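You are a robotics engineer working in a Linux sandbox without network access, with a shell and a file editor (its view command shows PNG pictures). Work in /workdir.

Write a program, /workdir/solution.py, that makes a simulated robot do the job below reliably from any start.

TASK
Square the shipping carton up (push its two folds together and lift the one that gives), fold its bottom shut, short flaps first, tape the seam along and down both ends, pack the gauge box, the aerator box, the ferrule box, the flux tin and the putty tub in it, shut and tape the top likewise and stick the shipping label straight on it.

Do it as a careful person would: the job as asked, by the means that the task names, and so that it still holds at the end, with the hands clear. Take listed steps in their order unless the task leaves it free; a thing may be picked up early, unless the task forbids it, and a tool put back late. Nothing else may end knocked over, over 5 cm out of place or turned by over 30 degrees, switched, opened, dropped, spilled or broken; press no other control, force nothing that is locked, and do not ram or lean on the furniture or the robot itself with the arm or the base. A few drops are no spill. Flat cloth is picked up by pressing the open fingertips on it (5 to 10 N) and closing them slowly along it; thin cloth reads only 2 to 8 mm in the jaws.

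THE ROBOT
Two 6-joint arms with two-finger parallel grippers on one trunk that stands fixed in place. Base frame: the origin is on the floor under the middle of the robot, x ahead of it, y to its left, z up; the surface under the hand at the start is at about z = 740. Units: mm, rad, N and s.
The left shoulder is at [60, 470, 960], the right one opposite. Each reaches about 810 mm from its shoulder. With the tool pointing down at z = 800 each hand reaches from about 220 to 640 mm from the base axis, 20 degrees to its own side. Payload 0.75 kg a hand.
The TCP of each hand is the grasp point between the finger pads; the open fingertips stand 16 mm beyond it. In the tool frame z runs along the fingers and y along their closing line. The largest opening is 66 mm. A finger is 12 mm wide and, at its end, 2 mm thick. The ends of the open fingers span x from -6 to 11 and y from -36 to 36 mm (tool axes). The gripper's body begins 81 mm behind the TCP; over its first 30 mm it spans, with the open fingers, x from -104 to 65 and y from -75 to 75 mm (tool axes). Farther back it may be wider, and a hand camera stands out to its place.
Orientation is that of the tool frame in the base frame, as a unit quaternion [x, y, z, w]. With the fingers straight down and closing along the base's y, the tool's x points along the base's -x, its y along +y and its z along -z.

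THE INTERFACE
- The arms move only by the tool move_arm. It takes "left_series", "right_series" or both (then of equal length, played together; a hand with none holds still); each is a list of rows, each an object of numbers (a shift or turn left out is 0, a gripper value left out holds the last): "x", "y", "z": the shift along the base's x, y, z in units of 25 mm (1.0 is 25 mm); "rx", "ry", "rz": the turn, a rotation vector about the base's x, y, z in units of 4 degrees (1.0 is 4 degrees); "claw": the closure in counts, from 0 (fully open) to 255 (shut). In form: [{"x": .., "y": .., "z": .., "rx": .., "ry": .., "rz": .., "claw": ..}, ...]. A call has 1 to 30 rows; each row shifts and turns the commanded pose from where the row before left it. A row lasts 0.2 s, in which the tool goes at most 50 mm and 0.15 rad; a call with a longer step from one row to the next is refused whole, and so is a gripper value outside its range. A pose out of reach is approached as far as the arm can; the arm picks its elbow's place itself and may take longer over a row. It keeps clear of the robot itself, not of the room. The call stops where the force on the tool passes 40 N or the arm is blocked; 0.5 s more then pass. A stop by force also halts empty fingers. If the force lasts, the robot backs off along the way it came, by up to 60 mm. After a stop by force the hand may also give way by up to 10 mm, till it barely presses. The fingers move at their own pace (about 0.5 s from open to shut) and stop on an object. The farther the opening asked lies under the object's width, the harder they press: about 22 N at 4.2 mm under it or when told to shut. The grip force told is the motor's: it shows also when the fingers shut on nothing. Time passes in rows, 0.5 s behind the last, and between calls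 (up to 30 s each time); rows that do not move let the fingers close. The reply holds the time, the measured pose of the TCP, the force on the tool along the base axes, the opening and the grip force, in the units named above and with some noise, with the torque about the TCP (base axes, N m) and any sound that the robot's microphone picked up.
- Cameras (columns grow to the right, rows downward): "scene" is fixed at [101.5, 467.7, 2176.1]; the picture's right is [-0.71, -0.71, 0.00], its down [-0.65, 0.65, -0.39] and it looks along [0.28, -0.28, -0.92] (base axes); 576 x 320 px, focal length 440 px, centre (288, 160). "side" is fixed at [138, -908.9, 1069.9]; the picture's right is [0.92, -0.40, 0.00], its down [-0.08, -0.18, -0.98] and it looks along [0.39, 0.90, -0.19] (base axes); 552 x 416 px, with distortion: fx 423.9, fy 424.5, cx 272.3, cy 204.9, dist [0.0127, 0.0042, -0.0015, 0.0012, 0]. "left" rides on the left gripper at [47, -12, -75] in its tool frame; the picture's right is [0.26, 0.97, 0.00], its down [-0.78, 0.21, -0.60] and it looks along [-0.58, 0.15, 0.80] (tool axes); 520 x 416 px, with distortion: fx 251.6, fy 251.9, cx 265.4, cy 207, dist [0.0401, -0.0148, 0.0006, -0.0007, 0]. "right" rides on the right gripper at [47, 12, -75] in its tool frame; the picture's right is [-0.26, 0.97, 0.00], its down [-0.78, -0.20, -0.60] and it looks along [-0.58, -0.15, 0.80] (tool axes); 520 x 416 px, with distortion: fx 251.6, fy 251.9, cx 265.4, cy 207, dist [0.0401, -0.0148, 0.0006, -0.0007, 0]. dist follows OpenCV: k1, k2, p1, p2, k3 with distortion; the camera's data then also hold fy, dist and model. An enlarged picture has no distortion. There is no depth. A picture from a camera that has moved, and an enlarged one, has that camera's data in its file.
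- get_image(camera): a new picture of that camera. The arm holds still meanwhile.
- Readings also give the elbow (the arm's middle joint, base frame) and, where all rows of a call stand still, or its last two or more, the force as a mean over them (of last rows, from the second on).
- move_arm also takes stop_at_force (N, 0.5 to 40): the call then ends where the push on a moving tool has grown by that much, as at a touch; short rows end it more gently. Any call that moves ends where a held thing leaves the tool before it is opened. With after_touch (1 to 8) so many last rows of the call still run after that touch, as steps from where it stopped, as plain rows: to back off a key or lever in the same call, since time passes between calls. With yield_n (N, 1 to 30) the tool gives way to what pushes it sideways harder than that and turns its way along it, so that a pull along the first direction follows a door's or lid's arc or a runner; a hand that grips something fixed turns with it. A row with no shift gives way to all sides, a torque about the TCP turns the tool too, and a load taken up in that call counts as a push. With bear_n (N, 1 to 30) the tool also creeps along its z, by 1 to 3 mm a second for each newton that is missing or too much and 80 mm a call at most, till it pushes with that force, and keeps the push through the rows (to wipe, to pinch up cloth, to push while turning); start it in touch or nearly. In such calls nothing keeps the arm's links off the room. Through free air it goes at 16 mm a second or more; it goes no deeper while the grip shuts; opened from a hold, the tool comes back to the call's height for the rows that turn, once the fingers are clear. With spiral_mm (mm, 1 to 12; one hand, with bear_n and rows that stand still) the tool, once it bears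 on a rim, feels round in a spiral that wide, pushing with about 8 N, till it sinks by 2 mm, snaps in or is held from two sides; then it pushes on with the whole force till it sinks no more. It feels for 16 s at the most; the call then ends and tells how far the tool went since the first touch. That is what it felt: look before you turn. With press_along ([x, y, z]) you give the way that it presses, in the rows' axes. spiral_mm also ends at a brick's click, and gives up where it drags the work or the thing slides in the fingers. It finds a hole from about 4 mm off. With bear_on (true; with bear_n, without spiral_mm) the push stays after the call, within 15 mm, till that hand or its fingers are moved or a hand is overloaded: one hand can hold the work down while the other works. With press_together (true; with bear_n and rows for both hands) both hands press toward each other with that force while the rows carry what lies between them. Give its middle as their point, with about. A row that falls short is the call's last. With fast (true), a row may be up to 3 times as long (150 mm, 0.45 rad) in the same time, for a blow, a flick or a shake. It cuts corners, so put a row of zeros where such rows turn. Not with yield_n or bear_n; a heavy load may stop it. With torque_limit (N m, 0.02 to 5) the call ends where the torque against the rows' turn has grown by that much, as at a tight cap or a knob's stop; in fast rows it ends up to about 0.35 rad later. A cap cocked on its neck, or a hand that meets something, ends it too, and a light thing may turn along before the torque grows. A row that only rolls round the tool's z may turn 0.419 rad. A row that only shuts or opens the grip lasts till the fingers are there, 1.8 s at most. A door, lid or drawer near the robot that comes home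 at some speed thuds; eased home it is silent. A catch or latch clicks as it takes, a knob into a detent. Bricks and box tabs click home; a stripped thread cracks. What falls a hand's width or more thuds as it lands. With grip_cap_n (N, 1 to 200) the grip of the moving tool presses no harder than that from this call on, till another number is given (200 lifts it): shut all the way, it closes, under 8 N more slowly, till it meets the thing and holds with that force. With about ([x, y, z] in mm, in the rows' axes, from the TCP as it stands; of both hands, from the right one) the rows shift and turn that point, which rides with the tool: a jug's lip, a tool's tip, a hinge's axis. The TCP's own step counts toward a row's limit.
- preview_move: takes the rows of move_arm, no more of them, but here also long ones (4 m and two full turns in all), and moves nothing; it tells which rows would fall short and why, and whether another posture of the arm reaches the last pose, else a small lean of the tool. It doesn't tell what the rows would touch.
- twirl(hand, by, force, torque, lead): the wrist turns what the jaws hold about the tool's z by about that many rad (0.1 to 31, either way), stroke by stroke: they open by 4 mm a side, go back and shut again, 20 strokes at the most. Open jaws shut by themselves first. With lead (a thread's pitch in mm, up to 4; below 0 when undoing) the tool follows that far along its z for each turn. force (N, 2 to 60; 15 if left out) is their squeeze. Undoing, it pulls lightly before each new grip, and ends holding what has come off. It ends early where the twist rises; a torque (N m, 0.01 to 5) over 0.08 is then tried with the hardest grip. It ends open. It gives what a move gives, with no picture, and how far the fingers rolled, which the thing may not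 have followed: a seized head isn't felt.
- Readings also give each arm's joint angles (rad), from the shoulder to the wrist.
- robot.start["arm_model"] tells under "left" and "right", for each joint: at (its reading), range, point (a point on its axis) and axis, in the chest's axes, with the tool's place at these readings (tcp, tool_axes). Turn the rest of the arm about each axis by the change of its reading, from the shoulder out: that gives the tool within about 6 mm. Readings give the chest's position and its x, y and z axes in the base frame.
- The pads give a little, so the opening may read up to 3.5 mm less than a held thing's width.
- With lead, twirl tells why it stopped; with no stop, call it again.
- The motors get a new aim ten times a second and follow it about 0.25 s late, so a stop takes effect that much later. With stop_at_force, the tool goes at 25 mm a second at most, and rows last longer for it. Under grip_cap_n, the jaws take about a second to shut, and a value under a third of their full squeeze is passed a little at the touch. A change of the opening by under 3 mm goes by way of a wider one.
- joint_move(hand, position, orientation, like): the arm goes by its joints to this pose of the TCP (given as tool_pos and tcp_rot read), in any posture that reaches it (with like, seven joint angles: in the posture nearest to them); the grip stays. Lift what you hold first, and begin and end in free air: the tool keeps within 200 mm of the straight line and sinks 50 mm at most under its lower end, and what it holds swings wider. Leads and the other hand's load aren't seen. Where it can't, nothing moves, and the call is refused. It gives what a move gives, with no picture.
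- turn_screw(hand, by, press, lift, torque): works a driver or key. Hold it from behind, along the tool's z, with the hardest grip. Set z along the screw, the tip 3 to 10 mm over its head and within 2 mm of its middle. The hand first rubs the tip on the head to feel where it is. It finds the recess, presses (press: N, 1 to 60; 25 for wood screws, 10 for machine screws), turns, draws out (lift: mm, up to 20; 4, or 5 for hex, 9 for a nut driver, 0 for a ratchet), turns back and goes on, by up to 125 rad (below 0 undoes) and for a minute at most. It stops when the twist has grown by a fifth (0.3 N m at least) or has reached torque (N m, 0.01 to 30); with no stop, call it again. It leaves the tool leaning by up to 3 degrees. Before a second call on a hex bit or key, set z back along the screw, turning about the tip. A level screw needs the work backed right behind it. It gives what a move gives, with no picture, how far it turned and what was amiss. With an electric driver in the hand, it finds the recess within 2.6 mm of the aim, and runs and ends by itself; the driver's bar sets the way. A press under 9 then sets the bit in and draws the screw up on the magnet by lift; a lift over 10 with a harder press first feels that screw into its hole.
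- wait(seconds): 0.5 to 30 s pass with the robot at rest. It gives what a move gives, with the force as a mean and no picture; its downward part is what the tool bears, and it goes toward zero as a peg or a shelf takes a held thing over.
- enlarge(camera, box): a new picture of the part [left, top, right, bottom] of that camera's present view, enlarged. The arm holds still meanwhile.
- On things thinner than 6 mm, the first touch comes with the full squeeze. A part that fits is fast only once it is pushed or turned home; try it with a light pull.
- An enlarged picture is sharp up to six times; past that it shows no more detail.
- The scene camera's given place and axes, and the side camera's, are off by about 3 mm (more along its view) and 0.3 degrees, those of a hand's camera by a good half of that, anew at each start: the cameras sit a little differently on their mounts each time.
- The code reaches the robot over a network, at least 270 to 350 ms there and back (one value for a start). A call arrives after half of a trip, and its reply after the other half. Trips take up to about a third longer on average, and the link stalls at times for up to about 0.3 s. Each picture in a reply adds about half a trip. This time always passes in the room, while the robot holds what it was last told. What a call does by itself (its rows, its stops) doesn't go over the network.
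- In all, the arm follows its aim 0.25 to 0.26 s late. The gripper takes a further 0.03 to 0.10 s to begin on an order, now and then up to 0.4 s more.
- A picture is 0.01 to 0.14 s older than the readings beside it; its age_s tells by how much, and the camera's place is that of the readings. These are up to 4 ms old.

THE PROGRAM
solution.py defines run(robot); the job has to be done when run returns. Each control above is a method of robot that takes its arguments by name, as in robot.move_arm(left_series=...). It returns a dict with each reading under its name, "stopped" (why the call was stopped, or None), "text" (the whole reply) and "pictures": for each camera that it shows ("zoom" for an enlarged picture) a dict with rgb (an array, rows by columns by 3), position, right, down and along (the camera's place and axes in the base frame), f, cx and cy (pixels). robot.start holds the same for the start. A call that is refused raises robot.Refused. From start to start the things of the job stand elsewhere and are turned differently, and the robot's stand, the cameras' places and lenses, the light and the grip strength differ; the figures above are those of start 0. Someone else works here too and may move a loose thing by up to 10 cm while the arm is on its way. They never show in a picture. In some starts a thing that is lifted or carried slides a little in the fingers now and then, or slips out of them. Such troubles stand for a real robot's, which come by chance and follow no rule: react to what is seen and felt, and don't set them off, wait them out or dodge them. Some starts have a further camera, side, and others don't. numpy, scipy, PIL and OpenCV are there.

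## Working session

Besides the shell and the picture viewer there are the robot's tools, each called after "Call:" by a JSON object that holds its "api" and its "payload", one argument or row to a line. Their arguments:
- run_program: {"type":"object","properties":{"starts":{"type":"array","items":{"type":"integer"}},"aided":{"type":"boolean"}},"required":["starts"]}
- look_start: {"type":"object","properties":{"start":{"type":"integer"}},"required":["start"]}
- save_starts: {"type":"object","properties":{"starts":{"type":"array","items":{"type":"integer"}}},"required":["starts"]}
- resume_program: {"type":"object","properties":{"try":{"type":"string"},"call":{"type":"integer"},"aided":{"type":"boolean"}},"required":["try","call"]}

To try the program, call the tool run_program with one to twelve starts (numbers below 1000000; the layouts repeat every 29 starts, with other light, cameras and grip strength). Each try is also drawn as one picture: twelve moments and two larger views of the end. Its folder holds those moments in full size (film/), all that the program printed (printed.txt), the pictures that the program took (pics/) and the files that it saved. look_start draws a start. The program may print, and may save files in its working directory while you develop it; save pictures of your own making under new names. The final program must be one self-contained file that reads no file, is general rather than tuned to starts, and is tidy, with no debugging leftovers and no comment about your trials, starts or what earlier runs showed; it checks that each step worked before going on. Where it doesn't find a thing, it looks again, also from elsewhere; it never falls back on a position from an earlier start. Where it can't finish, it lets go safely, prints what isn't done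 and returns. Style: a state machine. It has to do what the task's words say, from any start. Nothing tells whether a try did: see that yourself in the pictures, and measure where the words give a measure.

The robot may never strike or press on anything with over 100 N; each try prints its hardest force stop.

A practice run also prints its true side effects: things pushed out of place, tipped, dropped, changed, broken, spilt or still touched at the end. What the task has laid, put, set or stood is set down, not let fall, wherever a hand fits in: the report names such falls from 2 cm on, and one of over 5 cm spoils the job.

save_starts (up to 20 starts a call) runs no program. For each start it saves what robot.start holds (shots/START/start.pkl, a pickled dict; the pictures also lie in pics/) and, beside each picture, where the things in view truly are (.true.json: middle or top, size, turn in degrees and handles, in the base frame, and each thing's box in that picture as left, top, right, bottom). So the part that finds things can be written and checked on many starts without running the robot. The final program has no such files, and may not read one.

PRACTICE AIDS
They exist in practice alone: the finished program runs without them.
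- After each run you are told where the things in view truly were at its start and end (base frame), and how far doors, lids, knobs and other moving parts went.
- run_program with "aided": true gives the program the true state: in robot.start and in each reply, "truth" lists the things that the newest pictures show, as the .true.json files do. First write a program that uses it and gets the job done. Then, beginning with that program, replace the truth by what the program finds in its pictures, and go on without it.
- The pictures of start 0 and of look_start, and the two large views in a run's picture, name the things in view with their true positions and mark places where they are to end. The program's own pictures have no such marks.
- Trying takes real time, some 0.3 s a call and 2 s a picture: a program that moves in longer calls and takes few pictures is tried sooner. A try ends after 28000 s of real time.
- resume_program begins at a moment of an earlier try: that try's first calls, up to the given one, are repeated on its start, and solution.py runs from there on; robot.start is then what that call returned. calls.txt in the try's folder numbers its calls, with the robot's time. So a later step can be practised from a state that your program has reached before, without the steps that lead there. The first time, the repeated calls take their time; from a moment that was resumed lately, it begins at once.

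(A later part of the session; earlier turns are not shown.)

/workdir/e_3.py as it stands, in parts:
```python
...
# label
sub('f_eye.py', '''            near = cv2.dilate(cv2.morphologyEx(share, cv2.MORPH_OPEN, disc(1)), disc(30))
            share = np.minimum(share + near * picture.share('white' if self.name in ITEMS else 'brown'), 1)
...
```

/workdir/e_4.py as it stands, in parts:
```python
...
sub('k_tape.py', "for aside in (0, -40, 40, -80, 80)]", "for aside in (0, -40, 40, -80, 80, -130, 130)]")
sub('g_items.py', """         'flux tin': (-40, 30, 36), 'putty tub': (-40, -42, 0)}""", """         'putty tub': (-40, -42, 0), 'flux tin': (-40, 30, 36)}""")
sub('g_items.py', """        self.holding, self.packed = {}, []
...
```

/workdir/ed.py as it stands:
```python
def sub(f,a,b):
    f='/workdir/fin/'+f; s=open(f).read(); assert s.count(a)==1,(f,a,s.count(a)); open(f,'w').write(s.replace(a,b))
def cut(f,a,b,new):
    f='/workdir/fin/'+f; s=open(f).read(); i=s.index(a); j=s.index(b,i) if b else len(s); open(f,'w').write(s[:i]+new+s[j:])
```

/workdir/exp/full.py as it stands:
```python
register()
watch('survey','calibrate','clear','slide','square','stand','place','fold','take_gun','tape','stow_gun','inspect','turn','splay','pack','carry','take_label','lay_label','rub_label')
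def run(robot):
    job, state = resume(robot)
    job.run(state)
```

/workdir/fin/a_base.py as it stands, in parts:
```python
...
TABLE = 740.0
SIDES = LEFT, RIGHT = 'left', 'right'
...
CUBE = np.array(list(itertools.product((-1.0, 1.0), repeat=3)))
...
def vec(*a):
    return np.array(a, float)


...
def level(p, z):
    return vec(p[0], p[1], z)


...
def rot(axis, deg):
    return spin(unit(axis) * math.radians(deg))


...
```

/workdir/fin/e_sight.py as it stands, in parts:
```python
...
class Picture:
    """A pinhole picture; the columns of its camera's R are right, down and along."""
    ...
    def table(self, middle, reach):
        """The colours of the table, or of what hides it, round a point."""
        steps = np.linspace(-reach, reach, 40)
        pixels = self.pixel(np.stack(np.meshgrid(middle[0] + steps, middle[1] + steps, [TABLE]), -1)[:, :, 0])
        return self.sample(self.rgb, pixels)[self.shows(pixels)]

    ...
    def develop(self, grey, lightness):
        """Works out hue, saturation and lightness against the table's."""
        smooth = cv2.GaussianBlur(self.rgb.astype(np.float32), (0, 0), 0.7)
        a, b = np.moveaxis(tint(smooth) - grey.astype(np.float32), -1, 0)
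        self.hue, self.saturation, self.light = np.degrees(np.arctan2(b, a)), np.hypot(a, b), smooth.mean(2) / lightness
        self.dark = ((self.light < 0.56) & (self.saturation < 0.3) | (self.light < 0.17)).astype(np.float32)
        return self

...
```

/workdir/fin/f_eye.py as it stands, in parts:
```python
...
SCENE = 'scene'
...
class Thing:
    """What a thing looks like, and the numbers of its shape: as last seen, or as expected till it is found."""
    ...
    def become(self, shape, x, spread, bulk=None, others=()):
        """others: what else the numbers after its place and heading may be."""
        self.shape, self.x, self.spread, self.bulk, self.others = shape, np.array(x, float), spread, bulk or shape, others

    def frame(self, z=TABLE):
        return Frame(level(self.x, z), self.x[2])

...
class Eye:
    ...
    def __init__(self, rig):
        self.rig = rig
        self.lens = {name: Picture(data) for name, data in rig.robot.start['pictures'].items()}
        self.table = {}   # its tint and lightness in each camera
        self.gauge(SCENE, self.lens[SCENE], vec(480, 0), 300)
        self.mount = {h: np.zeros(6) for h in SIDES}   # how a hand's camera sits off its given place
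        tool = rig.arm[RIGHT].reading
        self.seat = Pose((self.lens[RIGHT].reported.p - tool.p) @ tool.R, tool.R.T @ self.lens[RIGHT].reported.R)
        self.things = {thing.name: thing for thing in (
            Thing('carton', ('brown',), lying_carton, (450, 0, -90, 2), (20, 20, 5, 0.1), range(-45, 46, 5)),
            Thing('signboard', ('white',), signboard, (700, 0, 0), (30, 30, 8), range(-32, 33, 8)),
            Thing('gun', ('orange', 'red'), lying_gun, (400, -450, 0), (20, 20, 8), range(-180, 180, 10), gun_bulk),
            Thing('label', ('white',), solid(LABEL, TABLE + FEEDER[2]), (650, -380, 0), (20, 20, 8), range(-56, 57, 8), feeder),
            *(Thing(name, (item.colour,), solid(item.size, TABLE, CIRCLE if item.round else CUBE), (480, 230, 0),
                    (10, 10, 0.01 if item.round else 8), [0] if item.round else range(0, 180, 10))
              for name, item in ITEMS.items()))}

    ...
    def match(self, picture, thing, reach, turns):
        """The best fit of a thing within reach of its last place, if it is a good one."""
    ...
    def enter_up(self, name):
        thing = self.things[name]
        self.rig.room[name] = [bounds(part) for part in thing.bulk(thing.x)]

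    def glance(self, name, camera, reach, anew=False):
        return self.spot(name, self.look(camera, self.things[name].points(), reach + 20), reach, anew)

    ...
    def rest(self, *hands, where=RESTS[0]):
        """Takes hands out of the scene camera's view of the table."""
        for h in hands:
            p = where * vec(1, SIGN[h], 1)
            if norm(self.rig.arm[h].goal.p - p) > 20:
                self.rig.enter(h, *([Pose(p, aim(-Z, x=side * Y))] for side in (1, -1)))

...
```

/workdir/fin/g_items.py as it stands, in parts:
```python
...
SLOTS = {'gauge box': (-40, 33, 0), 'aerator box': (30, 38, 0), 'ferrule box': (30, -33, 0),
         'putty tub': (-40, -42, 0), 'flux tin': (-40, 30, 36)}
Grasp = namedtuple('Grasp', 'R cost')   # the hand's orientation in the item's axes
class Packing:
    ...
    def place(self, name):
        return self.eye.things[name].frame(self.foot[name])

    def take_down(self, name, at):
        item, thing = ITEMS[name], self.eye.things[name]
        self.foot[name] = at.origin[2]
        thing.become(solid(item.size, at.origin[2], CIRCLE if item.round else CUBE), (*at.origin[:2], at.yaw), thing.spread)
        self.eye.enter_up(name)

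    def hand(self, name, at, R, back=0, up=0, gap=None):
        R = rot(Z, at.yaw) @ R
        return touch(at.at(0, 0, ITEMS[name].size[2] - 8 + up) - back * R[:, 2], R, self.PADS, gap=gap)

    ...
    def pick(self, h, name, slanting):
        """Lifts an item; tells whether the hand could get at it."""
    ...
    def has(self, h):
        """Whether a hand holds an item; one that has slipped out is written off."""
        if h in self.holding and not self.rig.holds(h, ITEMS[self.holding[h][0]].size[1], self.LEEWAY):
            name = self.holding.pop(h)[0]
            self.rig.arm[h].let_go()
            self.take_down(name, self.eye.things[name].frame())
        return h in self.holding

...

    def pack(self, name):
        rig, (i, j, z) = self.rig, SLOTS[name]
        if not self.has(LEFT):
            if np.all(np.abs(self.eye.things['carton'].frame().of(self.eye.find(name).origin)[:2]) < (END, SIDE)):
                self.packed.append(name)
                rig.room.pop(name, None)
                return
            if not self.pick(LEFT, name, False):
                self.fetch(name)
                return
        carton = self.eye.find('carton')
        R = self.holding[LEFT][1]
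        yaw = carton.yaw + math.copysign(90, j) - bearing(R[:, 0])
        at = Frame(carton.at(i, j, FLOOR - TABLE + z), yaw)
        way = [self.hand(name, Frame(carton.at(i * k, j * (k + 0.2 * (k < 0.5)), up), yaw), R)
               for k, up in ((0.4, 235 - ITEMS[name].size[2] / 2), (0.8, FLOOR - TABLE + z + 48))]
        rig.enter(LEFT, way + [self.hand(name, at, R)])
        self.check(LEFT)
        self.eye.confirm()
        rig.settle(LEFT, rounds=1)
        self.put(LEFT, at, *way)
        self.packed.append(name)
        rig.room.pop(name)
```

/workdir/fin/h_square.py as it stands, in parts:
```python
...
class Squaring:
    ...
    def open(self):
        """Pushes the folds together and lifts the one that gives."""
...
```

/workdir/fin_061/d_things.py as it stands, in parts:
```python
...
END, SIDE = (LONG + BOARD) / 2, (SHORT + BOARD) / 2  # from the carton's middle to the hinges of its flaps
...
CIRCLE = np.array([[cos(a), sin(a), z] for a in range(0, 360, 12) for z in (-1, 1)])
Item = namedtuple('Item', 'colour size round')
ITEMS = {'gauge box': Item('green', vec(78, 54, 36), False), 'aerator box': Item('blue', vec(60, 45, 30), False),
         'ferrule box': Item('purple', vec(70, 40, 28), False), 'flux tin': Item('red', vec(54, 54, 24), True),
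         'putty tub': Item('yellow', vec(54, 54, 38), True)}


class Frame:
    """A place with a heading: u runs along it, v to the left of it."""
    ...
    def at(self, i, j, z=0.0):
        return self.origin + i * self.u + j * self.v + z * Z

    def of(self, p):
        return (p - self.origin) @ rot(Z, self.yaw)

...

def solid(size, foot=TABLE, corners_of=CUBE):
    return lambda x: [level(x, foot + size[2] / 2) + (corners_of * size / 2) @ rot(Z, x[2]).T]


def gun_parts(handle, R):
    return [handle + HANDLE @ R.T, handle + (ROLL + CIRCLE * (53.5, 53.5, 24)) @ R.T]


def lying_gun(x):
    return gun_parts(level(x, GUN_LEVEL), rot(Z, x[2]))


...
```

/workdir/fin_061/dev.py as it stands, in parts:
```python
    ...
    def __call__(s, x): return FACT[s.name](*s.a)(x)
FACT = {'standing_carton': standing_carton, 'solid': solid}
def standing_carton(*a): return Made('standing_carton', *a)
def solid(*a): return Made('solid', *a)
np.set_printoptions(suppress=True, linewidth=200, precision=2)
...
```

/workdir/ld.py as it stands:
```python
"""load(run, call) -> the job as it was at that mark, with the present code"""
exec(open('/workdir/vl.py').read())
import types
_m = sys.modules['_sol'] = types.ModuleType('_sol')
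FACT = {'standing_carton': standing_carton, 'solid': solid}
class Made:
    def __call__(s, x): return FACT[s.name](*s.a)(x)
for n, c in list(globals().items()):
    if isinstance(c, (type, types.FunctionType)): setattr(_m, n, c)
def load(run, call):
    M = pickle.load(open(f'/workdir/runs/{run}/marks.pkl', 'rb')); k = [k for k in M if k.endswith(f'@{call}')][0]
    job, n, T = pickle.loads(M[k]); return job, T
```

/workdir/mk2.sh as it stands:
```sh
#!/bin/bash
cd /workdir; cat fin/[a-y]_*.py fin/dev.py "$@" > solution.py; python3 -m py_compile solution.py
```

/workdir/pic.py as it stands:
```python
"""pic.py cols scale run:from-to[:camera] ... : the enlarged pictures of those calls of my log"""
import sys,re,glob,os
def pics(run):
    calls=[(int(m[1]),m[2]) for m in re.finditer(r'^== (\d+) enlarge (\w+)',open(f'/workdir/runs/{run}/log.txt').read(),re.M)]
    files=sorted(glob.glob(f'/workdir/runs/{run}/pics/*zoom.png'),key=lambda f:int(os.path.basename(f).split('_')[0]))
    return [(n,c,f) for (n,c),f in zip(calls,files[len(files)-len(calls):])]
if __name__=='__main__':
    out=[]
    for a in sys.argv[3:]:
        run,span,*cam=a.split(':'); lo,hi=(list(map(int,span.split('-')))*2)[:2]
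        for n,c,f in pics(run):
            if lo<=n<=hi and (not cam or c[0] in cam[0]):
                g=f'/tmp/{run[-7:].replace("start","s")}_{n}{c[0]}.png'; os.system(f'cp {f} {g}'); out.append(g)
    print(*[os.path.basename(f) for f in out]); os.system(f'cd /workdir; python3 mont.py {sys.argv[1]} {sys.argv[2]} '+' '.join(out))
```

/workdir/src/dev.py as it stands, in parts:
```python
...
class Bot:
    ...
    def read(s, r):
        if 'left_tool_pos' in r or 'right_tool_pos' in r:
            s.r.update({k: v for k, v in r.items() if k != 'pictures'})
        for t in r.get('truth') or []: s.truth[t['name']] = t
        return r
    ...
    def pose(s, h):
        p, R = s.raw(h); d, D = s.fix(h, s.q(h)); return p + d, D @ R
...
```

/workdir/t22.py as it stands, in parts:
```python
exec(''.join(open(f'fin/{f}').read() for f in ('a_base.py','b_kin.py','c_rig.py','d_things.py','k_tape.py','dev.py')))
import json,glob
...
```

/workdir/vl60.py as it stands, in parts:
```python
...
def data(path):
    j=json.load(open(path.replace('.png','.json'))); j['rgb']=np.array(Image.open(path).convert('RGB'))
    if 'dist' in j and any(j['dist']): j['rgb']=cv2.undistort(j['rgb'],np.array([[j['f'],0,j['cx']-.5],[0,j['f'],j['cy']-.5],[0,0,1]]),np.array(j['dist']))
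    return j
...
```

```bash
cd /workdir; python3 - <<'E'
from ed import *
import re
sub('d_things.py','''def solid(size, foot=TABLE, corners_of=CUBE):
    return lambda x: [level(x, foot + size[2] / 2) + (corners_of * size / 2) @ rot(Z, x[2]).T]
''','''def solid(size, foot=TABLE, corners_of=CUBE):
    return lambda x: [level(x, foot + size[2] / 2) + (corners_of * size / 2) @ rot(Z, x[2]).T]


def lying_item(item, foot=TABLE):
    """x: its middle, its heading, and the number of the way that it lies in."""
    def shape(x):
        axes = list(LIES[round(x[3])])
        return solid(item.size[axes], foot, (CIRCLE if item.round else CUBE)[:, axes])(x)
    return shape
''')
sub('d_things.py','''         'putty tub': Item('yellow', vec(54, 54, 38), True)}
''','''         'putty tub': Item('yellow', vec(54, 54, 38), True)}
LIES = ((0, 1, 2), (0, 2, 1), (1, 2, 0))   # an item's own axes along, across and up: flat, on its side, on its end
''')
sub('f_eye.py','''            *(Thing(name, (item.colour,), solid(item.size, TABLE, CIRCLE if item.round else CUBE), (480, 230, 0),
                    (10, 10, 0.01 if item.round else 8), [0] if item.round else range(0, 180, 10))
              for name, item in ITEMS.items()))}''','''            *(Thing(name, (item.colour,), lying_item(item), (480, 230, 0, 0), (10, 10, 0.01 if item.round else 8, 0.01),
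                    [0] if item.round else range(0, 180, 10)) for name, item in ITEMS.items()))}''')
sub('g_items.py','''    def take_down(self, name, at):
        item, thing = ITEMS[name], self.eye.things[name]
        self.foot[name] = at.origin[2]
        thing.become(solid(item.size, at.origin[2], CIRCLE if item.round else CUBE), (*at.origin[:2], at.yaw), thing.spread)
        self.eye.enter_up(name)
''','''    def item(self, name):
        """An item as it lies now."""
        item, lie = ITEMS[name], round(self.eye.things[name].x[3])
        return Item(item.colour, item.size[list(LIES[lie])], item.round and not lie)

    def take_down(self, name, at, tumbled=False):
        thing = self.eye.things[name]
        self.foot[name] = at.origin[2]
        thing.become(lying_item(ITEMS[name], at.origin[2]), (*at.origin[:2], at.yaw, thing.x[3]), thing.spread)
        if tumbled:
            thing.spread, thing.turns = (10, 10, 8, 0.01), range(0, 180, 10)
            thing.others = [(lie,) for lie in range(len(LIES) - ITEMS[name].round)]
        self.eye.enter_up(name)
''')
s=open('fin/g_items.py').read()
head,tail=s.split("    def hand(self, name, at, R")
tail=tail.replace('ITEMS[name]','self.item(name)').replace('ITEMS[self.holding[h][0]]','self.item(self.holding[h][0])')
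open('fin/g_items.py','w').write(head+"    def hand(self, name, at, R"+tail)
sub('g_items.py','''            self.take_down(name, self.eye.things[name].frame())
''','''            self.take_down(name, Frame(level(self.rig.arm[h].pose().p, TABLE), 0), tumbled=True)
''')
cut('g_items.py','''    def pack(self, name):''','''            if not self.pick(LEFT, name, False):''','''    def inside(self, name):
        """Whether an item has fallen into the carton: it is seen there, or it fell there and is seen nowhere else."""
        within = lambda: np.all(np.abs(self.eye.things['carton'].frame().of(self.place(name).origin)[:2]) < (END, SIDE))
        if within():
            self.eye.rest(*SIDES)
            self.eye.glance(name, SCENE, 250, True)
        return within()

    def pack(self, name):
        rig, (i, j, z) = self.rig, SLOTS[name]
        if z:   # on the lower of the two items that it has room on
            under = min(('gauge box', 'putty tub'), key=lambda other: self.item(other).size[2])
            i, j, z = *SLOTS[under][:2], self.item(under).size[2]
        if not self.has(LEFT):
            if self.inside(name):
                self.packed.append(name)
                rig.room.pop(name, None)
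                return
''')
E
sed -i "s/'flux tin': (-40, 30, 36)/'flux tin': (-40, 33, 36)/" fin/g_items.py
sed -i "s/FACT = {'standing_carton': standing_carton, 'solid': solid}/FACT = {'standing_carton': standing_carton, 'solid': solid, 'lying_item': lying_item}/" fin/dev.py ld.py
sed -i "s/^def solid(\*a): return Made('solid', \*a)/def solid(*a): return Made('solid', *a)\ndef lying_item(*a): return Made('lying_item', *a)/" fin/dev.py
cat dry2.py; sed -n '/def has/,/def check/p' fin/g_items.py
```

```text
"""Kinematic dry run of the job on a layout: python3 dry2.py start [-v]"""
from vl import *
import types,traceback
def dry(S,verbose=False):
    st=pickle.load(open(f'shots/{S}/start.pkl','rb')); T=truth(S); LOG={}; now=['']
    class Rob:
        start=st; Refused=KeyError; t=0; n=0
        def __init__(s): s.r=dict(st,stopped=None,text=''); s.pose={h:Pose(np.array(st[h+'_tool_pos']),Rotation.from_quat(st[h+'_tcp_rot']).as_matrix()) for h in SIDES}; s.q={h:np.array(st[h+'_joint angles'])[[0,1,3,4,5,6]] for h in SIDES}
        def put(s,h,pose,q=None):
            s.pose[h]=pose; q=posture_near(h,pose,s.q[h] if q is None else q); sw=np.abs(q-s.q[h]).max(); s.q[h]=q
            s.r[h+'_tool_pos']=pose.p; s.r[h+'_tcp_rot']=Rotation.from_matrix(pose.R).as_quat(); s.r[h+'_joint angles']=np.insert(q,2,0)
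            L=LOG.setdefault(now[0],{}); upd=lambda k,v:L.__setitem__(k,min(L.get(k,999),v))
            upd('lim'+h[0],min((q-Q_MIN).min(),(Q_MAX-q).min(),q[2]-.35)); upd('swing'+h[0],.6-sw); a=job.rig.arm[h]; b=arm_balls(h,q,a.gap,a.held)
            upd('arms',clearance(b,[],arm_balls(OTHER[h],s.q[OTHER[h]],job.rig.arm[OTHER[h]].gap,job.rig.arm[OTHER[h]].held)))
            for n,boxes in job.rig.room.items():
                if n not in('lane','carton') and not(n in ITEMS and now[0] in('clear','pack')): upd(h[0]+':'+n[:5],clearance(b[6:] if n in('table','gun','label') else b,boxes))
        def move_arm(s,**k):
            s.n+=1; s.t+=.9
            for i in range(len(next(iter(k.values())))):
                s.t+=.2
                for h in SIDES:
                    if h+'_series' in k:
                        w=k[h+'_series'][i]; s.put(h,Pose(s.pose[h].p+25*vec(*[w.get(a,0) for a in 'xyz']),spin(np.radians([4*w.get('r'+a,0) for a in 'xyz']))@s.pose[h].R))
            return dict(s.r)
        def joint_move(s,hand,position,orientation,like): print('JUMP',now[0]); s.put(hand,Pose(np.array(position),Rotation.from_quat(orientation).as_matrix()),np.array(like)[[0,1,3,4,5,6]]); return dict(s.r)
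        def wait(s,seconds): s.t+=seconds; return dict(s.r)
    Arm.command=lambda self,pose:(setattr(self,'q',posture_near(self.side,pose,self.q)),Pose(pose.p,pose.R))[1]
    rob=Rob(); job=Job(rob); eye=job.eye; Rig.holds=lambda *a:True; Rig.nudge=lambda *a:None
    P=Picture(st['pictures']['scene']); P.develop(*eye.table[SCENE]); sb=eye.things['signboard']; sb.x=eye.match(P,sb,250,sb.turns).x
    for n,t in eye.things.items():
        k=T.get({'carton':'shipping carton','label':'shipping label'}.get(n,n))
        if k: t.x[:3]=*k['centre'][:2],wrap(k['yaw']+90,180) if n=='label' else k['yaw']
        elif n=='gun':
            f=eye.match(P,t,200,[10]); t.x[:]=f.x if f else {1:(405,-574,10),14:(405,-524,10)}.get(S,(405,-524,10))
        elif n in ITEMS: print('no',n)
        t.found=True; eye.enter_up(n)
    eye.calibrate=lambda h:None
    eye.look=lambda *a:None; eye.spot=lambda n,*a:(eye.enter_up(n),True)[1]; eye.adjust=lambda *a:None
    def held(axes,grip): R=axes@rot(Y,12); return R@(ROLLER-grip+vec(8,0,0)),R
    eye.held_gun=held; job.taping.covered=lambda *a:np.ones(20); job.taping.has_gun=lambda:job.taping.in_hand is not None; _g=eye.glance; eye.glance=lambda n,c,r,*a:(False if n=='label' and r==20 else _g(n,c,r,*a)); eye.look=lambda *a:1; moved=[]; _f=job.packing.fetch; job.packing.fetch=lambda n:(_f(n),moved.append(n[:2]+str(job.packing.place(n).origin[:2].round().astype(int).tolist())))
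    state='survey'; seq=[]; out=[]; _t=job.rig.travel
    def travel(h,q,gap=None):
        if q[4]<0: out.append('neg'+h[0]+now[0])
        _t(h,q,gap)
    job.rig.travel=travel
    try:
        for _ in range(70):
            now[0]=state+('2' if job.rim==RIM_ON_BOTTOM and state in('fold','tape','inspect') else '')
            if state=='square' and job.carton.x[3]<8: out.append('site%s'%job.carton.x[:3].round().astype(int).tolist())
            seq.append(state[:6]+str(int(rob.t))); state=getattr(job,state)()
            if not state: break
    except Trouble as e: out.append(f'TROUBLE {now[0]}: {e}')
    except Exception: traceback.print_exc()
    out=[o for o in out if o not in("neglsquare","negrturn","negrcarry")]; LOG={s:{k:v for k,v in L.items() if not(k[:3]=="swi" and abs(v+.1)<.01) and not(s=="take_label" and k=="r:label")} for s,L in LOG.items()}
    bad=[f"{s}({' '.join(f'{k}={v:.2f}' if k[:3] in('lim','swi') else f'{k}={v:.0f}' for k,v in L.items() if v<(0 if k[:3] in('lim','swi') else 3) and not(k[2:]=='table' and s in('clear','take_gun','stow_gun','pack')))})" for s,L in LOG.items()]
    print(S,f't{rob.t:.0f}',*moved,*out,'|',*[b for b in bad if '()' not in b],flush=True)
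    if '-v' in sys.argv: print(*seq)
    return job
if __name__=='__main__':
    for S in sys.argv[1:]: S.isdigit() and dry(int(S))
    def has(self, h):
        """Whether a hand holds an item; one that has slipped out is written off."""
        if h in self.holding and not self.rig.holds(h, self.item(self.holding[h][0]).size[1], self.LEEWAY):
            name = self.holding.pop(h)[0]
            self.rig.arm[h].let_go()
            self.take_down(name, Frame(level(self.rig.arm[h].pose().p, TABLE), 0), tumbled=True)
        return h in self.holding

    def check(self, h):
```

```bash
cd /workdir; sed -i 's/self.eye.glance(name, SCENE, 250, True)/self.eye.glance(name, SCENE, 380, True)/' fin/g_items.py; sed -i 's/    eye.calibrate=lambda h:None/    eye.calibrate=lambda h:None; eye.confirm=lambda:None/' dry2.py; (python3 dry2.py 0 3 9 14 2>&1| grep -v JUMP) & (python3 dry2.py 5 11 20 26 2>&1 | grep -v JUMP); wait
cat > t64.py <<'E'
from ld import *
import pic
run='061_start14'
job=load(run,sorted(int(k.split('@')[1]) for k in pickle.load(open(f'runs/{run}/marks.pkl','rb')) if k.startswith('clear'))[-1])[0]
name='ferrule box'; th=job.eye.things[name]
import re
log=open(f'runs/{run}/log.txt').read().split('\n')
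for ln in (468,473,482,494):
    n=int([l for l in log[:ln] if l.startswith('== ')][-1].split()[1])
    k,c,f=[p for p in pic.pics(run) if p[0]==n][0]
    p=Picture(data(f)); p.develop(*job.eye.table[c])
    th.x=vec(440,130,0,0); job.packing.take_down(name,Frame(vec(440,130,TABLE),0),True)
    t=time.time(); print(n,c,job.eye.match(p,th,60,th.turns),time.time()-t)
E
python3 t64.py
```

```text
5 t1284 ae[339, 378] fe[339, 306] pu[523, 378] ga[603, 378] site[480, 20, -90] | fold(arms=3) fold2(arms=3)
11 t1222 ga[520, 366] pu[600, 366] fl[568, 282] site[480, 20, -90] | fold(arms=3) fold2(arms=3)
20 t1220 ga[395, 388] pu[387, 292] fe[579, 388] site[480, 20, -90] | fold(arms=3) fold2(arms=3)
26 t1195 ga[291, 432] pu[379, 432] site[443, 22, -84] | square(liml=-0.11) stand(liml=-0.09) fold(arms=3) fold2(arms=3)
0 t1191 pu[340, 398] fe[476, 470] site[480, 20, -97] | fold(arms=3) take_gun(r:gun=3) fold2(arms=3)
3 t1204 ga[305, 344] fe[377, 332] site[480, 50, -104] | fold(arms=3) take_gun(r:gun=3) fold2(arms=3)
9 t1225 fe[580, 339] ga[588, 255] fl[436, 291] site[480, -40, -90] | fold(arms=3) fold2(arms=3)
14 t1272 fl[340, 387] ae[340, 303] ga[420, 387] fe[412, 291] site[465, -40, -104] | fold(arms=3) take_gun(r:gun=3) fold2(arms=3)
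207 scene None 0.2971987724304199
209 scene Fit(x=array([452.3, 150.6,  34. ,   1. ]), match=0.8979591836734694, seen=0.765625) 0.15021514892578125
212 scene Fit(x=array([452.3, 150.4,  33.3,   1. ]), match=1.0, seen=0.75) 0.2361598014831543
217 scene Fit(x=array([452.3, 150.4,  33.4,   1. ]), match=1.0, seen=0.71875) 0.23374223709106445
```

```bash
cd /workdir; cp -r fin fin_062; ./mk2.sh exp/full.py
```

```text
(no output)
```

Call:
{"api": "run_program", "payload": {
  "starts": [44,45,46,47,48,49,50,51,52,53,54,55],
  "aided": true
}}

```text
start 44: the program ran to its end; ended at 1620 s after 668 calls; force stops 0; side effects: none; picture: runs/062_start44/film.png
truly, at the start (base frame, mm): shipping carton middle [488.0, -7.0, 742.0], turned -87.0 degrees; gauge box middle [335.0, 358.0, 758.0], turned 168.0 degrees; shipping carton inside top [443.0, -10.0, 828.0], turned -87.0 degrees; aerator box middle [601.0, 275.0, 755.0], turned -17.0 degrees; ferrule box middle [498.0, 235.0, 754.0], turned 122.0 degrees; flux tin middle [503.0, 367.0, 752.0], turned -37.0 degrees; putty tub middle [379.0, 246.0, 759.0], turned 8.0 degrees; shipping label middle [699.0, -391.0, 815.0], turned -83.0 degrees; shipping carton front bottom flap middle [394.0, -12.0, 742.0], turned to 0.0 degrees (shut 90.0, open 0.0); shipping carton left bottom flap middle [396.0, 23.0, 749.0], turned to 0.0 degrees (shut 90.0, open 0.0); shipping carton back bottom flap middle [402.0, -182.0, 752.0], turned to 0.0 degrees (shut 90.0, open 0.0); shipping carton left wall middle [486.0, 28.0, 749.0], turned to 2.0 degrees (shut 90.0, open 0.0); shipping carton back wall middle [496.0, -177.0, 752.0], turned to 178.0 degrees (shut 90.0, open 0.0); shipping carton left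 top flap middle [576.0, 32.0, 749.0], turned to 0.0 degrees (shut 90.0, open 0.0); shipping carton front top flap middle [581.0, -3.0, 742.0], turned to 0.0 degrees (shut 90.0, open 0.0); shipping carton back top flap middle [590.0, -172.0, 752.0], turned to 0.0 degrees (shut 90.0, open 0.0)
truly, at the end (base frame, mm): shipping carton middle [368.0, -172.0, 792.0], turned 153.0 degrees; gauge box middle [393.0, -48.0, 764.0], turned 65.0 degrees; aerator box middle [451.0, -71.0, 762.0], turned -116.0 degrees; ferrule box middle [416.0, -137.0, 760.0], turned -116.0 degrees; flux tin middle [407.0, -59.0, 793.0], turned -5.0 degrees; putty tub middle [358.0, -117.0, 766.0], turned -109.0 degrees; shipping label middle [393.0, -127.0, 845.0], turned -117.0 degrees; shipping carton front top flap middle [388.0, -133.0, 843.0], turned to 90.2 degrees (shut 90.0, open 0.0); red tape gun middle [448.0, -495.0, 769.0], turned 11.0 degrees; shipping carton right top flap middle [336.0, -56.0, 839.0], turned to 89.9 degrees (shut 90.0, open 0.0); shipping carton front bottom flap middle [388.0, -133.0, 742.0], turned to 90.0 degrees (shut 90.0, open 0.0); shipping carton left top flap middle [475.0, -131.0, 834.0], turned to 96.4 degrees (shut 90.0, open 0.0); shipping carton right wall middle [297.0, -37.0, 792.0], turned to 87.9 degrees (shut 90.0, open 0.0); shipping carton back top flap middle [422.0, -53.0, 843.0], turned to 90.2 degrees (shut 90.0, open 0.0); shipping carton left wall middle [513.0, -149.0, 792.0], turned to 87.9 degrees (shut 90.0, open 0.0)
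truly, parts that move: shipping carton front bottom flap turns from 90 (shut) to 0 (open) degrees: 0 at the start, -1.5 to 90.4 on the way, 90 at the end; shipping carton left bottom flap turns from 90 (shut) to 0 (open) degrees: 0 at the start, -18.8 to 155.4 on the way, 89.7 at the end; shipping carton back bottom flap turns from 90 (shut) to 0 (open) degrees: 0 at the start, -1.6 to 90.5 on the way, 90 at the end; shipping carton left wall turns from 90 (shut) to 0 (open) degrees: 2 at the start, 2 to 135 on the way, 87.9 at the end; shipping carton back wall turns from 90 (shut) to 0 (open) degrees: 178 at the start, 45 to 178 on the way, 92.1 at the end; shipping carton left top flap turns from 90 (shut) to 0 (open) degrees: 0 at the start, -0.1 to 158.1 on the way, 96.4 at the end; shipping carton front top flap turns from 90 (shut) to 0 (open) degrees: 0 at the start, -101.2 to 90.4 on the way, 90.2 at the end; shipping carton back top flap turns from 90 (shut) to 0 (open) degrees: 0 at the start, -102.7 to 90.3 on the way, 90.2 at the end
pack: the fingers missed the ferrule box

start 45: the program ran to its end; ended at 1742 s after 737 calls; force stops 3, the hardest at 40 N; side effects: none; picture: runs/062_start45/film.png
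truly, at the start (base frame, mm): shipping carton middle [425.0, 85.0, 742.0], turned -90.0 degrees; gauge box middle [422.0, 314.0, 758.0], turned -143.0 degrees; shipping carton inside top [380.0, 85.0, 828.0], turned -90.0 degrees; aerator box middle [537.0, 458.0, 755.0], turned 135.0 degrees; ferrule box middle [648.0, 235.0, 754.0], turned 143.0 degrees; flux tin middle [658.0, 333.0, 752.0], turned 55.0 degrees; putty tub middle [618.0, 110.0, 759.0], turned -19.0 degrees; shipping label middle [645.0, -275.0, 815.0], turned -90.0 degrees; shipping carton back bottom flap middle [331.0, -85.0, 752.0], turned to 0.0 degrees (shut 90.0, open 0.0); shipping carton back wall middle [425.0, -85.0, 752.0], turned to 178.0 degrees (shut 90.0, open 0.0); shipping carton front bottom flap middle [331.0, 85.0, 742.0], turned to 0.0 degrees (shut 90.0, open 0.0); shipping carton left bottom flap middle [335.0, 120.0, 749.0], turned to 0.0 degrees (shut 90.0, open 0.0); shipping carton back top flap middle [519.0, -85.0, 752.0], turned to 0.0 degrees (shut 90.0, open 0.0); shipping carton left wall middle [425.0, 120.0, 749.0], turned to 2.0 degrees (shut 90.0, open 0.0); shipping carton front top flap middle [519.0, 85.0, 742.0], turned to 0.0 degrees (shut 90.0, open 0.0); shipping carton left top flap middle [515.0, 120.0, 749.0], turned to 0.0 degrees (shut 90.0, open 0.0)
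truly, at the end (base frame, mm): shipping carton middle [361.0, -165.0, 792.0], turned 152.0 degrees; gauge box middle [380.0, -39.0, 765.0], turned -119.0 degrees; shipping carton inside top [402.0, -88.0, 748.0], turned 152.0 degrees; aerator box middle [442.0, -68.0, 761.0], turned 63.0 degrees; ferrule box middle [409.0, -130.0, 760.0], turned -117.0 degrees; flux tin middle [381.0, -41.0, 795.0], turned 122.0 degrees; putty tub middle [347.0, -107.0, 766.0], turned -140.0 degrees; shipping label middle [384.0, -125.0, 845.0], turned -118.0 degrees; red tape gun middle [441.0, -383.0, 769.0], turned 18.0 degrees; shipping carton front top flap middle [382.0, -127.0, 843.0], turned to 90.2 degrees (shut 90.0, open 0.0); shipping carton right top flap middle [332.0, -49.0, 839.0], turned to 90.0 degrees (shut 90.0, open 0.0); shipping carton left top flap middle [469.0, -126.0, 835.0], turned to 95.2 degrees (shut 90.0, open 0.0); shipping carton front bottom flap middle [382.0, -127.0, 742.0], turned to 90.0 degrees (shut 90.0, open 0.0); shipping carton right wall middle [293.0, -30.0, 792.0], turned to 88.4 degrees (shut 90.0, open 0.0); shipping carton back top flap middle [419.0, -48.0, 843.0], turned to 90.1 degrees (shut 90.0, open 0.0); shipping carton left wall middle [508.0, -145.0, 792.0], turned to 88.4 degrees (shut 90.0, open 0.0)
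truly, parts that move: shipping carton back bottom flap turns from 90 (shut) to 0 (open) degrees: 0 at the start, -2.5 to 90.5 on the way, 90 at the end; shipping carton back wall turns from 90 (shut) to 0 (open) degrees: 178 at the start, 45 to 178 on the way, 91.6 at the end; shipping carton front bottom flap turns from 90 (shut) to 0 (open) degrees: 0 at the start, -1.7 to 90.5 on the way, 90 at the end; shipping carton left bottom flap turns from 90 (shut) to 0 (open) degrees: 0 at the start, -17.1 to 158.5 on the way, 89.7 at the end; shipping carton back top flap turns from 90 (shut) to 0 (open) degrees: 0 at the start, -102.7 to 90.3 on the way, 90.1 at the end; shipping carton left wall turns from 90 (shut) to 0 (open) degrees: 2 at the start, 2 to 135 on the way, 88.4 at the end; shipping carton front top flap turns from 90 (shut) to 0 (open) degrees: 0 at the start, -105.3 to 90.5 on the way, 90.2 at the end; shipping carton left top flap turns from 90 (shut) to 0 (open) degrees: 0 at the start, 0 to 156.2 on the way, 95.2 at the end
square: a move was cut short: stopped in row 10 (right hand): the force on the tool passed its limit at 40 N (the readin
square: a move was cut short: stopped in row 7 (right hand): the force on the tool passed its limit at 40 N (the reading
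square: a move was cut short: stopped in row 11 (right hand): the force on the tool passed its limit at 40 N (the readin
take_gun: a move was cut short: stopped in row 8 (right hand): the held thing left the tool; the commanded pose is now the
stow_gun: the tape gun is not to be seen in the fingers

start 46: the program ran to its end; ended at 1206 s after 529 calls; force stops 0; side effects: none; picture: runs/062_start46/film.png
truly, at the start (base frame, mm): shipping carton middle [480.0, 83.0, 742.0], turned -94.0 degrees; gauge box middle [309.0, 357.0, 758.0], turned -93.0 degrees; shipping carton inside top [435.0, 86.0, 828.0], turned -94.0 degrees; aerator box middle [303.0, 449.0, 755.0], turned 77.0 degrees; ferrule box middle [445.0, 265.0, 754.0], turned -148.0 degrees; flux tin middle [430.0, 487.0, 752.0], turned -79.0 degrees; putty tub middle [543.0, 478.0, 759.0], turned -80.0 degrees; shipping label middle [706.0, -286.0, 815.0], turned -68.0 degrees; shipping carton back bottom flap middle [373.0, -79.0, 752.0], turned to 0.0 degrees (shut 90.0, open 0.0); shipping carton right bottom flap middle [374.0, -115.0, 745.0], turned to -0.0 degrees (shut 90.0, open 0.0); shipping carton back wall middle [467.0, -86.0, 752.0], turned to 178.0 degrees (shut 90.0, open 0.0); shipping carton front bottom flap middle [386.0, 90.0, 742.0], turned to 0.0 degrees (shut 90.0, open 0.0); shipping carton left bottom flap middle [393.0, 125.0, 749.0], turned to 0.0 degrees (shut 90.0, open 0.0); shipping carton right wall middle [464.0, -122.0, 745.0], turned to 2.0 degrees (shut 90.0, open 0.0); shipping carton left wall middle [482.0, 118.0, 749.0], turned to 2.0 degrees (shut 90.0, open 0.0); shipping carton back top flap middle [560.0, -94.0, 752.0],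 turned to 0.0 degrees (shut 90.0, open 0.0)
truly, at the end (base frame, mm): shipping carton middle [392.0, -45.0, 792.0], turned 180.0 degrees; gauge box middle [355.0, 76.0, 765.0], turned -90.0 degrees; shipping carton inside top [393.0, 42.0, 748.0], turned 180.0 degrees; aerator box middle [422.0, 83.0, 762.0], turned 90.0 degrees; ferrule box middle [305.0, 516.0, 754.0], turned -90.0 degrees; flux tin middle [430.0, 487.0, 752.0], turned -79.0 degrees; putty tub middle [543.0, 478.0, 759.0], turned -80.0 degrees; shipping label middle [706.0, -286.0, 815.0], turned -68.0 degrees; shipping carton back top flap middle [388.0, 166.0, 865.0], turned to -58.7 degrees (shut 90.0, open 0.0); red tape gun middle [441.0, -384.0, 769.0], turned 17.0 degrees; shipping carton right top flap middle [268.0, 43.0, 882.0], turned to 0.0 degrees (shut 90.0, open 0.0); shipping carton back wall middle [388.0, 129.0, 792.0], turned to 92.0 degrees (shut 90.0, open 0.0); shipping carton front top flap middle [392.0, -82.0, 866.0], turned to -58.5 degrees (shut 90.0, open 0.0); shipping carton right wall middle [268.0, 43.0, 792.0], turned to 88.0 degrees (shut 90.0, open 0.0); shipping carton back bottom flap middle [387.0, 86.0, 742.0], turned to 90.2 degrees (shut 90.0, open 0.0); shipping carton right bottom flap middle [311.0, 44.0, 746.0], turned to 89.9 degrees (shut 90.0, open 0.0)
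truly, parts that move: shipping carton back bottom flap turns from 90 (shut) to 0 (open) degrees: 0 at the start, -1.5 to 90.5 on the way, 90.2 at the end; shipping carton right bottom flap turns from 90 (shut) to 0 (open) degrees: -0 at the start, -13.5 to 158.2 on the way, 89.9 at the end; shipping carton back wall turns from 90 (shut) to 0 (open) degrees: 178 at the start, 45 to 178 on the way, 92 at the end; shipping carton front bottom flap turns from 90 (shut) to 0 (open) degrees: 0 at the start, -0.6 to 90.4 on the way, 90.2 at the end; shipping carton left bottom flap turns from 90 (shut) to 0 (open) degrees: 0 at the start, -18 to 152.5 on the way, 89.9 at the end; shipping carton right wall turns from 90 (shut) to 0 (open) degrees: 2 at the start, 2 to 135 on the way, 88 at the end; shipping carton left wall turns from 90 (shut) to 0 (open) degrees: 2 at the start, 2 to 135 on the way, 88 at the end; shipping carton back top flap turns from 90 (shut) to 0 (open) degrees: 0 at the start, -102.9 to 1.5 on the way, -58.7 at the end
pack: the left arm has no good way to do the next move
pack: the left arm has no good way to do the next move
pack: the left arm has no good way to do the next move
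pack: the left arm has no good way to do the next move
pack: the left arm has no good way to do the next move
pack: the left arm has no good way to do the next move
pack: the left arm has no good way to do the next move
pack: the left arm has no good way to do the next move
pack: the left arm has no good way to do the next move
pack: the left arm has no good way to do the next move
pack: the left arm has no good way to do the next move
pack: the left arm has no good way to do the next move
pack: the left arm has no good way to do the next move
pack: the left arm has no good way to do the next move
pack: the left arm has no good way to do the next move
pack: the left arm has no good way to do the next move
pack: the left arm has no good way to do the next move
pack: the left arm has no good way to do the next move
Not done: packing the five items
Not done: folding its top
Not done: taping its top
Not done: sticking the label on

start 47: the program ran to its end; ended at 735 s after 293 calls; force stops 0; side effects: none; picture: runs/062_start47/film.png
truly, at the start (base frame, mm): shipping carton middle [465.0, 8.0, 742.0], turned -96.0 degrees; gauge box middle [347.0, 232.0, 758.0], turned -14.0 degrees; shipping carton inside top [420.0, 13.0, 828.0], turned -96.0 degrees; aerator box middle [398.0, 384.0, 755.0], turned -115.0 degrees; ferrule box middle [450.0, 286.0, 754.0], turned 101.0 degrees; flux tin middle [625.0, 279.0, 752.0], turned -6.0 degrees; putty tub middle [608.0, 358.0, 759.0], turned -124.0 degrees; shipping label middle [695.0, -375.0, 815.0], turned -90.0 degrees; shipping carton back bottom flap middle [353.0, -151.0, 752.0], turned to 0.0 degrees (shut 90.0, open 0.0); shipping carton front bottom flap middle [371.0, 18.0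, 742.0], turned to 0.0 degrees (shut 90.0, open 0.0); shipping carton left bottom flap middle [379.0, 53.0, 749.0], turned to 0.0 degrees (shut 90.0, open 0.0); shipping carton back wall middle [446.0, -161.0, 752.0], turned to 178.0 degrees (shut 90.0, open 0.0); shipping carton left wall middle [468.0, 43.0, 749.0], turned to 2.0 degrees (shut 90.0, open 0.0); shipping carton back top flap middle [539.0, -171.0, 752.0], turned to 0.0 degrees (shut 90.0, open 0.0); shipping carton front top flap middle [558.0, -2.0, 742.0], turned to 0.0 degrees (shut 90.0, open 0.0); shipping carton left top flap middle [558.0, 33.0, 749.0], turned to 0.0 degrees (shut 90.0, open 0.0)
truly, at the end (base frame, mm): shipping carton middle [484.0, -14.0, 742.0], turned -96.0 degrees; gauge box middle [342.0, 295.0, 758.0], turned -90.0 degrees; shipping carton inside top [440.0, -9.0, 828.0], turned -96.0 degrees; aerator box middle [398.0, 384.0, 755.0], turned -115.0 degrees; ferrule box middle [450.0, 286.0, 754.0], turned 101.0 degrees; flux tin middle [479.0, 379.0, 752.0], turned 83.0 degrees; putty tub middle [608.0, 358.0, 759.0], turned -124.0 degrees; shipping label middle [695.0, -375.0, 815.0], turned -90.0 degrees; shipping carton right bottom flap middle [373.0, -208.0, 745.0], turned to 0.0 degrees (shut 90.0, open 0.0); shipping carton back bottom flap middle [373.0, -173.0, 752.0], turned to 0.0 degrees (shut 90.0, open 0.0); red tape gun middle [494.0, -491.0, 769.0], turned 10.0 degrees; shipping carton right wall middle [463.0, -218.0, 745.0], turned to 2.0 degrees (shut 90.0, open 0.0); shipping carton back wall middle [466.0, -183.0, 752.0], turned to 178.0 degrees (shut 90.0, open 0.0)
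truly, parts that move: shipping carton back bottom flap turns from 90 (shut) to 0 (open) degrees: 0 at the start, 0 to 0 on the way, 0 at the end; shipping carton front bottom flap turns from 90 (shut) to 0 (open) degrees: 0 at the start, 0 to 0.1 on the way, 0.1 at the end; shipping carton left bottom flap turns from 90 (shut) to 0 (open) degrees: 0 at the start, 0 to 0 on the way, 0 at the end; shipping carton back wall turns from 90 (shut) to 0 (open) degrees: 178 at the start, 178 to 178 on the way, 178 at the end; shipping carton left wall turns from 90 (shut) to 0 (open) degrees: 2 at the start, 2 to 2 on the way, 2 at the end; shipping carton back top flap turns from 90 (shut) to 0 (open) degrees: 0 at the start, 0 to 0 on the way, 0 at the end; shipping carton front top flap turns from 90 (shut) to 0 (open) degrees: 0 at the start, 0 to 0 on the way, 0 at the end; shipping carton left top flap turns from 90 (shut) to 0 (open) degrees: 0 at the start, 0 to 0 on the way, 0 at the end
Not done: squaring the carton up
Not done: folding its bottom
Not done: taping its bottom
Not done: packing the five items
Not done: folding its top
Not done: taping its top
Not done: sticking the label on

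start 48: the program ran to its end; ended at 1700 s after 701 calls; force stops 1, the hardest at 40 N; side effects: none; picture: runs/062_start48/film.png
truly, at the start (base frame, mm): shipping carton middle [413.0, -105.0, 742.0], turned -72.0 degrees; gauge box middle [364.0, 180.0, 758.0], turned -7.0 degrees; shipping carton inside top [370.0, -119.0, 828.0], turned -72.0 degrees; aerator box middle [505.0, 350.0, 755.0], turned -160.0 degrees; ferrule box middle [462.0, 106.0, 754.0], turned -40.0 degrees; flux tin middle [347.0, 309.0, 752.0], turned -65.0 degrees; putty tub middle [494.0, 198.0, 759.0], turned -161.0 degrees; shipping label middle [722.0, -446.0, 815.0], turned -72.0 degrees; shipping carton left wall middle [402.0, -72.0, 749.0], turned to 2.0 degrees (shut 90.0, open 0.0); shipping carton front bottom flap middle [323.0, -134.0, 742.0], turned to 0.0 degrees (shut 90.0, open 0.0); shipping carton left bottom flap middle [317.0, -99.0, 749.0], turned to 0.0 degrees (shut 90.0, open 0.0); shipping carton back wall middle [464.0, -267.0, 752.0], turned to 178.0 degrees (shut 90.0, open 0.0); shipping carton back bottom flap middle [374.0, -296.0, 752.0], turned to 0.0 degrees (shut 90.0, open 0.0); shipping carton left top flap middle [488.0, -45.0, 749.0], turned to 0.0 degrees (shut 90.0, open 0.0); shipping carton front top flap middle [502.0, -77.0, 742.0], turned to 0.0 degrees (shut 90.0, open 0.0); shipping carton right wall middle [475.0, -301.0, 745.0], turned to 2.0 degrees (shut 90.0, open 0.0)
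truly, at the end (base frame, mm): shipping carton middle [358.0, -172.0, 792.0], turned 152.0 degrees; gauge box middle [376.0, -45.0, 765.0], turned -118.0 degrees; shipping carton inside top [399.0, -95.0, 748.0], turned 152.0 degrees; aerator box middle [440.0, -72.0, 761.0], turned -118.0 degrees; ferrule box middle [405.0, -135.0, 760.0], turned 64.0 degrees; flux tin middle [377.0, -44.0, 795.0], turned -3.0 degrees; putty tub middle [343.0, -111.0, 766.0], turned 80.0 degrees; shipping label middle [379.0, -128.0, 845.0], turned -117.0 degrees; shipping carton front top flap middle [379.0, -134.0, 843.0], turned to 90.2 degrees (shut 90.0, open 0.0); shipping carton right top flap middle [328.0, -55.0, 839.0], turned to 89.9 degrees (shut 90.0, open 0.0); shipping carton left top flap middle [465.0, -132.0, 836.0], turned to 93.7 degrees (shut 90.0, open 0.0); shipping carton front bottom flap middle [379.0, -134.0, 742.0], turned to 90.0 degrees (shut 90.0, open 0.0); red tape gun middle [495.0, -542.0, 769.0], turned 11.0 degrees; shipping carton right wall middle [289.0, -36.0, 792.0], turned to 87.9 degrees (shut 90.0, open 0.0); shipping carton back top flap middle [414.0, -54.0, 843.0], turned to 90.1 degrees (shut 90.0, open 0.0); shipping carton left wall middle [504.0, -151.0, 792.0], turned to 87.9 degrees (shut 90.0, open 0.0)
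truly, parts that move: shipping carton left wall turns from 90 (shut) to 0 (open) degrees: 2 at the start, 2 to 135 on the way, 87.9 at the end; shipping carton front bottom flap turns from 90 (shut) to 0 (open) degrees: 0 at the start, -2.4 to 90.4 on the way, 90 at the end; shipping carton left bottom flap turns from 90 (shut) to 0 (open) degrees: 0 at the start, -17.4 to 157 on the way, 89.7 at the end; shipping carton back wall turns from 90 (shut) to 0 (open) degrees: 178 at the start, 45 to 178 on the way, 92.1 at the end; shipping carton back bottom flap turns from 90 (shut) to 0 (open) degrees: 0 at the start, -3 to 90.5 on the way, 90 at the end; shipping carton left top flap turns from 90 (shut) to 0 (open) degrees: 0 at the start, 0 to 157.2 on the way, 93.7 at the end; shipping carton front top flap turns from 90 (shut) to 0 (open) degrees: 0 at the start, -103.7 to 90.4 on the way, 90.2 at the end; shipping carton right wall turns from 90 (shut) to 0 (open) degrees: 2 at the start, 2 to 135 on the way, 87.9 at the end
square: a move was cut short: stopped in row 22 (right hand): the force on the tool passed its limit at 40 N (the readin
take_gun: a move was cut short: stopped in row 13 (right hand): the held thing left the tool; the commanded pose is now th

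start 49: the program ran to its end; ended at 672 s after 335 calls; force stops 9, the hardest at 44 N; side effects: none; picture: runs/062_start49/film.png
truly, at the start (base frame, mm): shipping carton middle [454.0, -73.0, 742.0], turned -82.0 degrees; gauge box middle [307.0, 222.0, 758.0], turned -100.0 degrees; shipping carton inside top [410.0, -80.0, 828.0], turned -82.0 degrees; aerator box middle [510.0, 358.0, 755.0], turned 100.0 degrees; ferrule box middle [544.0, 136.0, 754.0], turned 169.0 degrees; flux tin middle [313.0, 340.0, 752.0], turned 7.0 degrees; putty tub middle [397.0, 196.0, 759.0], turned -144.0 degrees; shipping label middle [719.0, -355.0, 815.0], turned -109.0 degrees; shipping carton left bottom flap middle [361.0, -51.0, 749.0], turned to 0.0 degrees (shut 90.0, open 0.0); shipping carton front bottom flap middle [361.0, -86.0, 742.0], turned to 0.0 degrees (shut 90.0, open 0.0); shipping carton left wall middle [450.0, -39.0, 749.0], turned to 2.0 degrees (shut 90.0, open 0.0); shipping carton back bottom flap middle [385.0, -255.0, 752.0], turned to 0.0 degrees (shut 90.0, open 0.0); shipping carton right bottom flap middle [393.0, -289.0, 745.0], turned to -0.0 degrees (shut 90.0, open 0.0); shipping carton back wall middle [478.0, -242.0, 752.0], turned to 178.0 degrees (shut 90.0, open 0.0); shipping carton left top flap middle [539.0, -26.0, 749.0], turned to 0.0 degrees (shut 90.0, open 0.0); shipping carton front top flap middle [547.0, -61.0, 742.0], turned to 0.0 degrees (shut 90.0, open 0.0)
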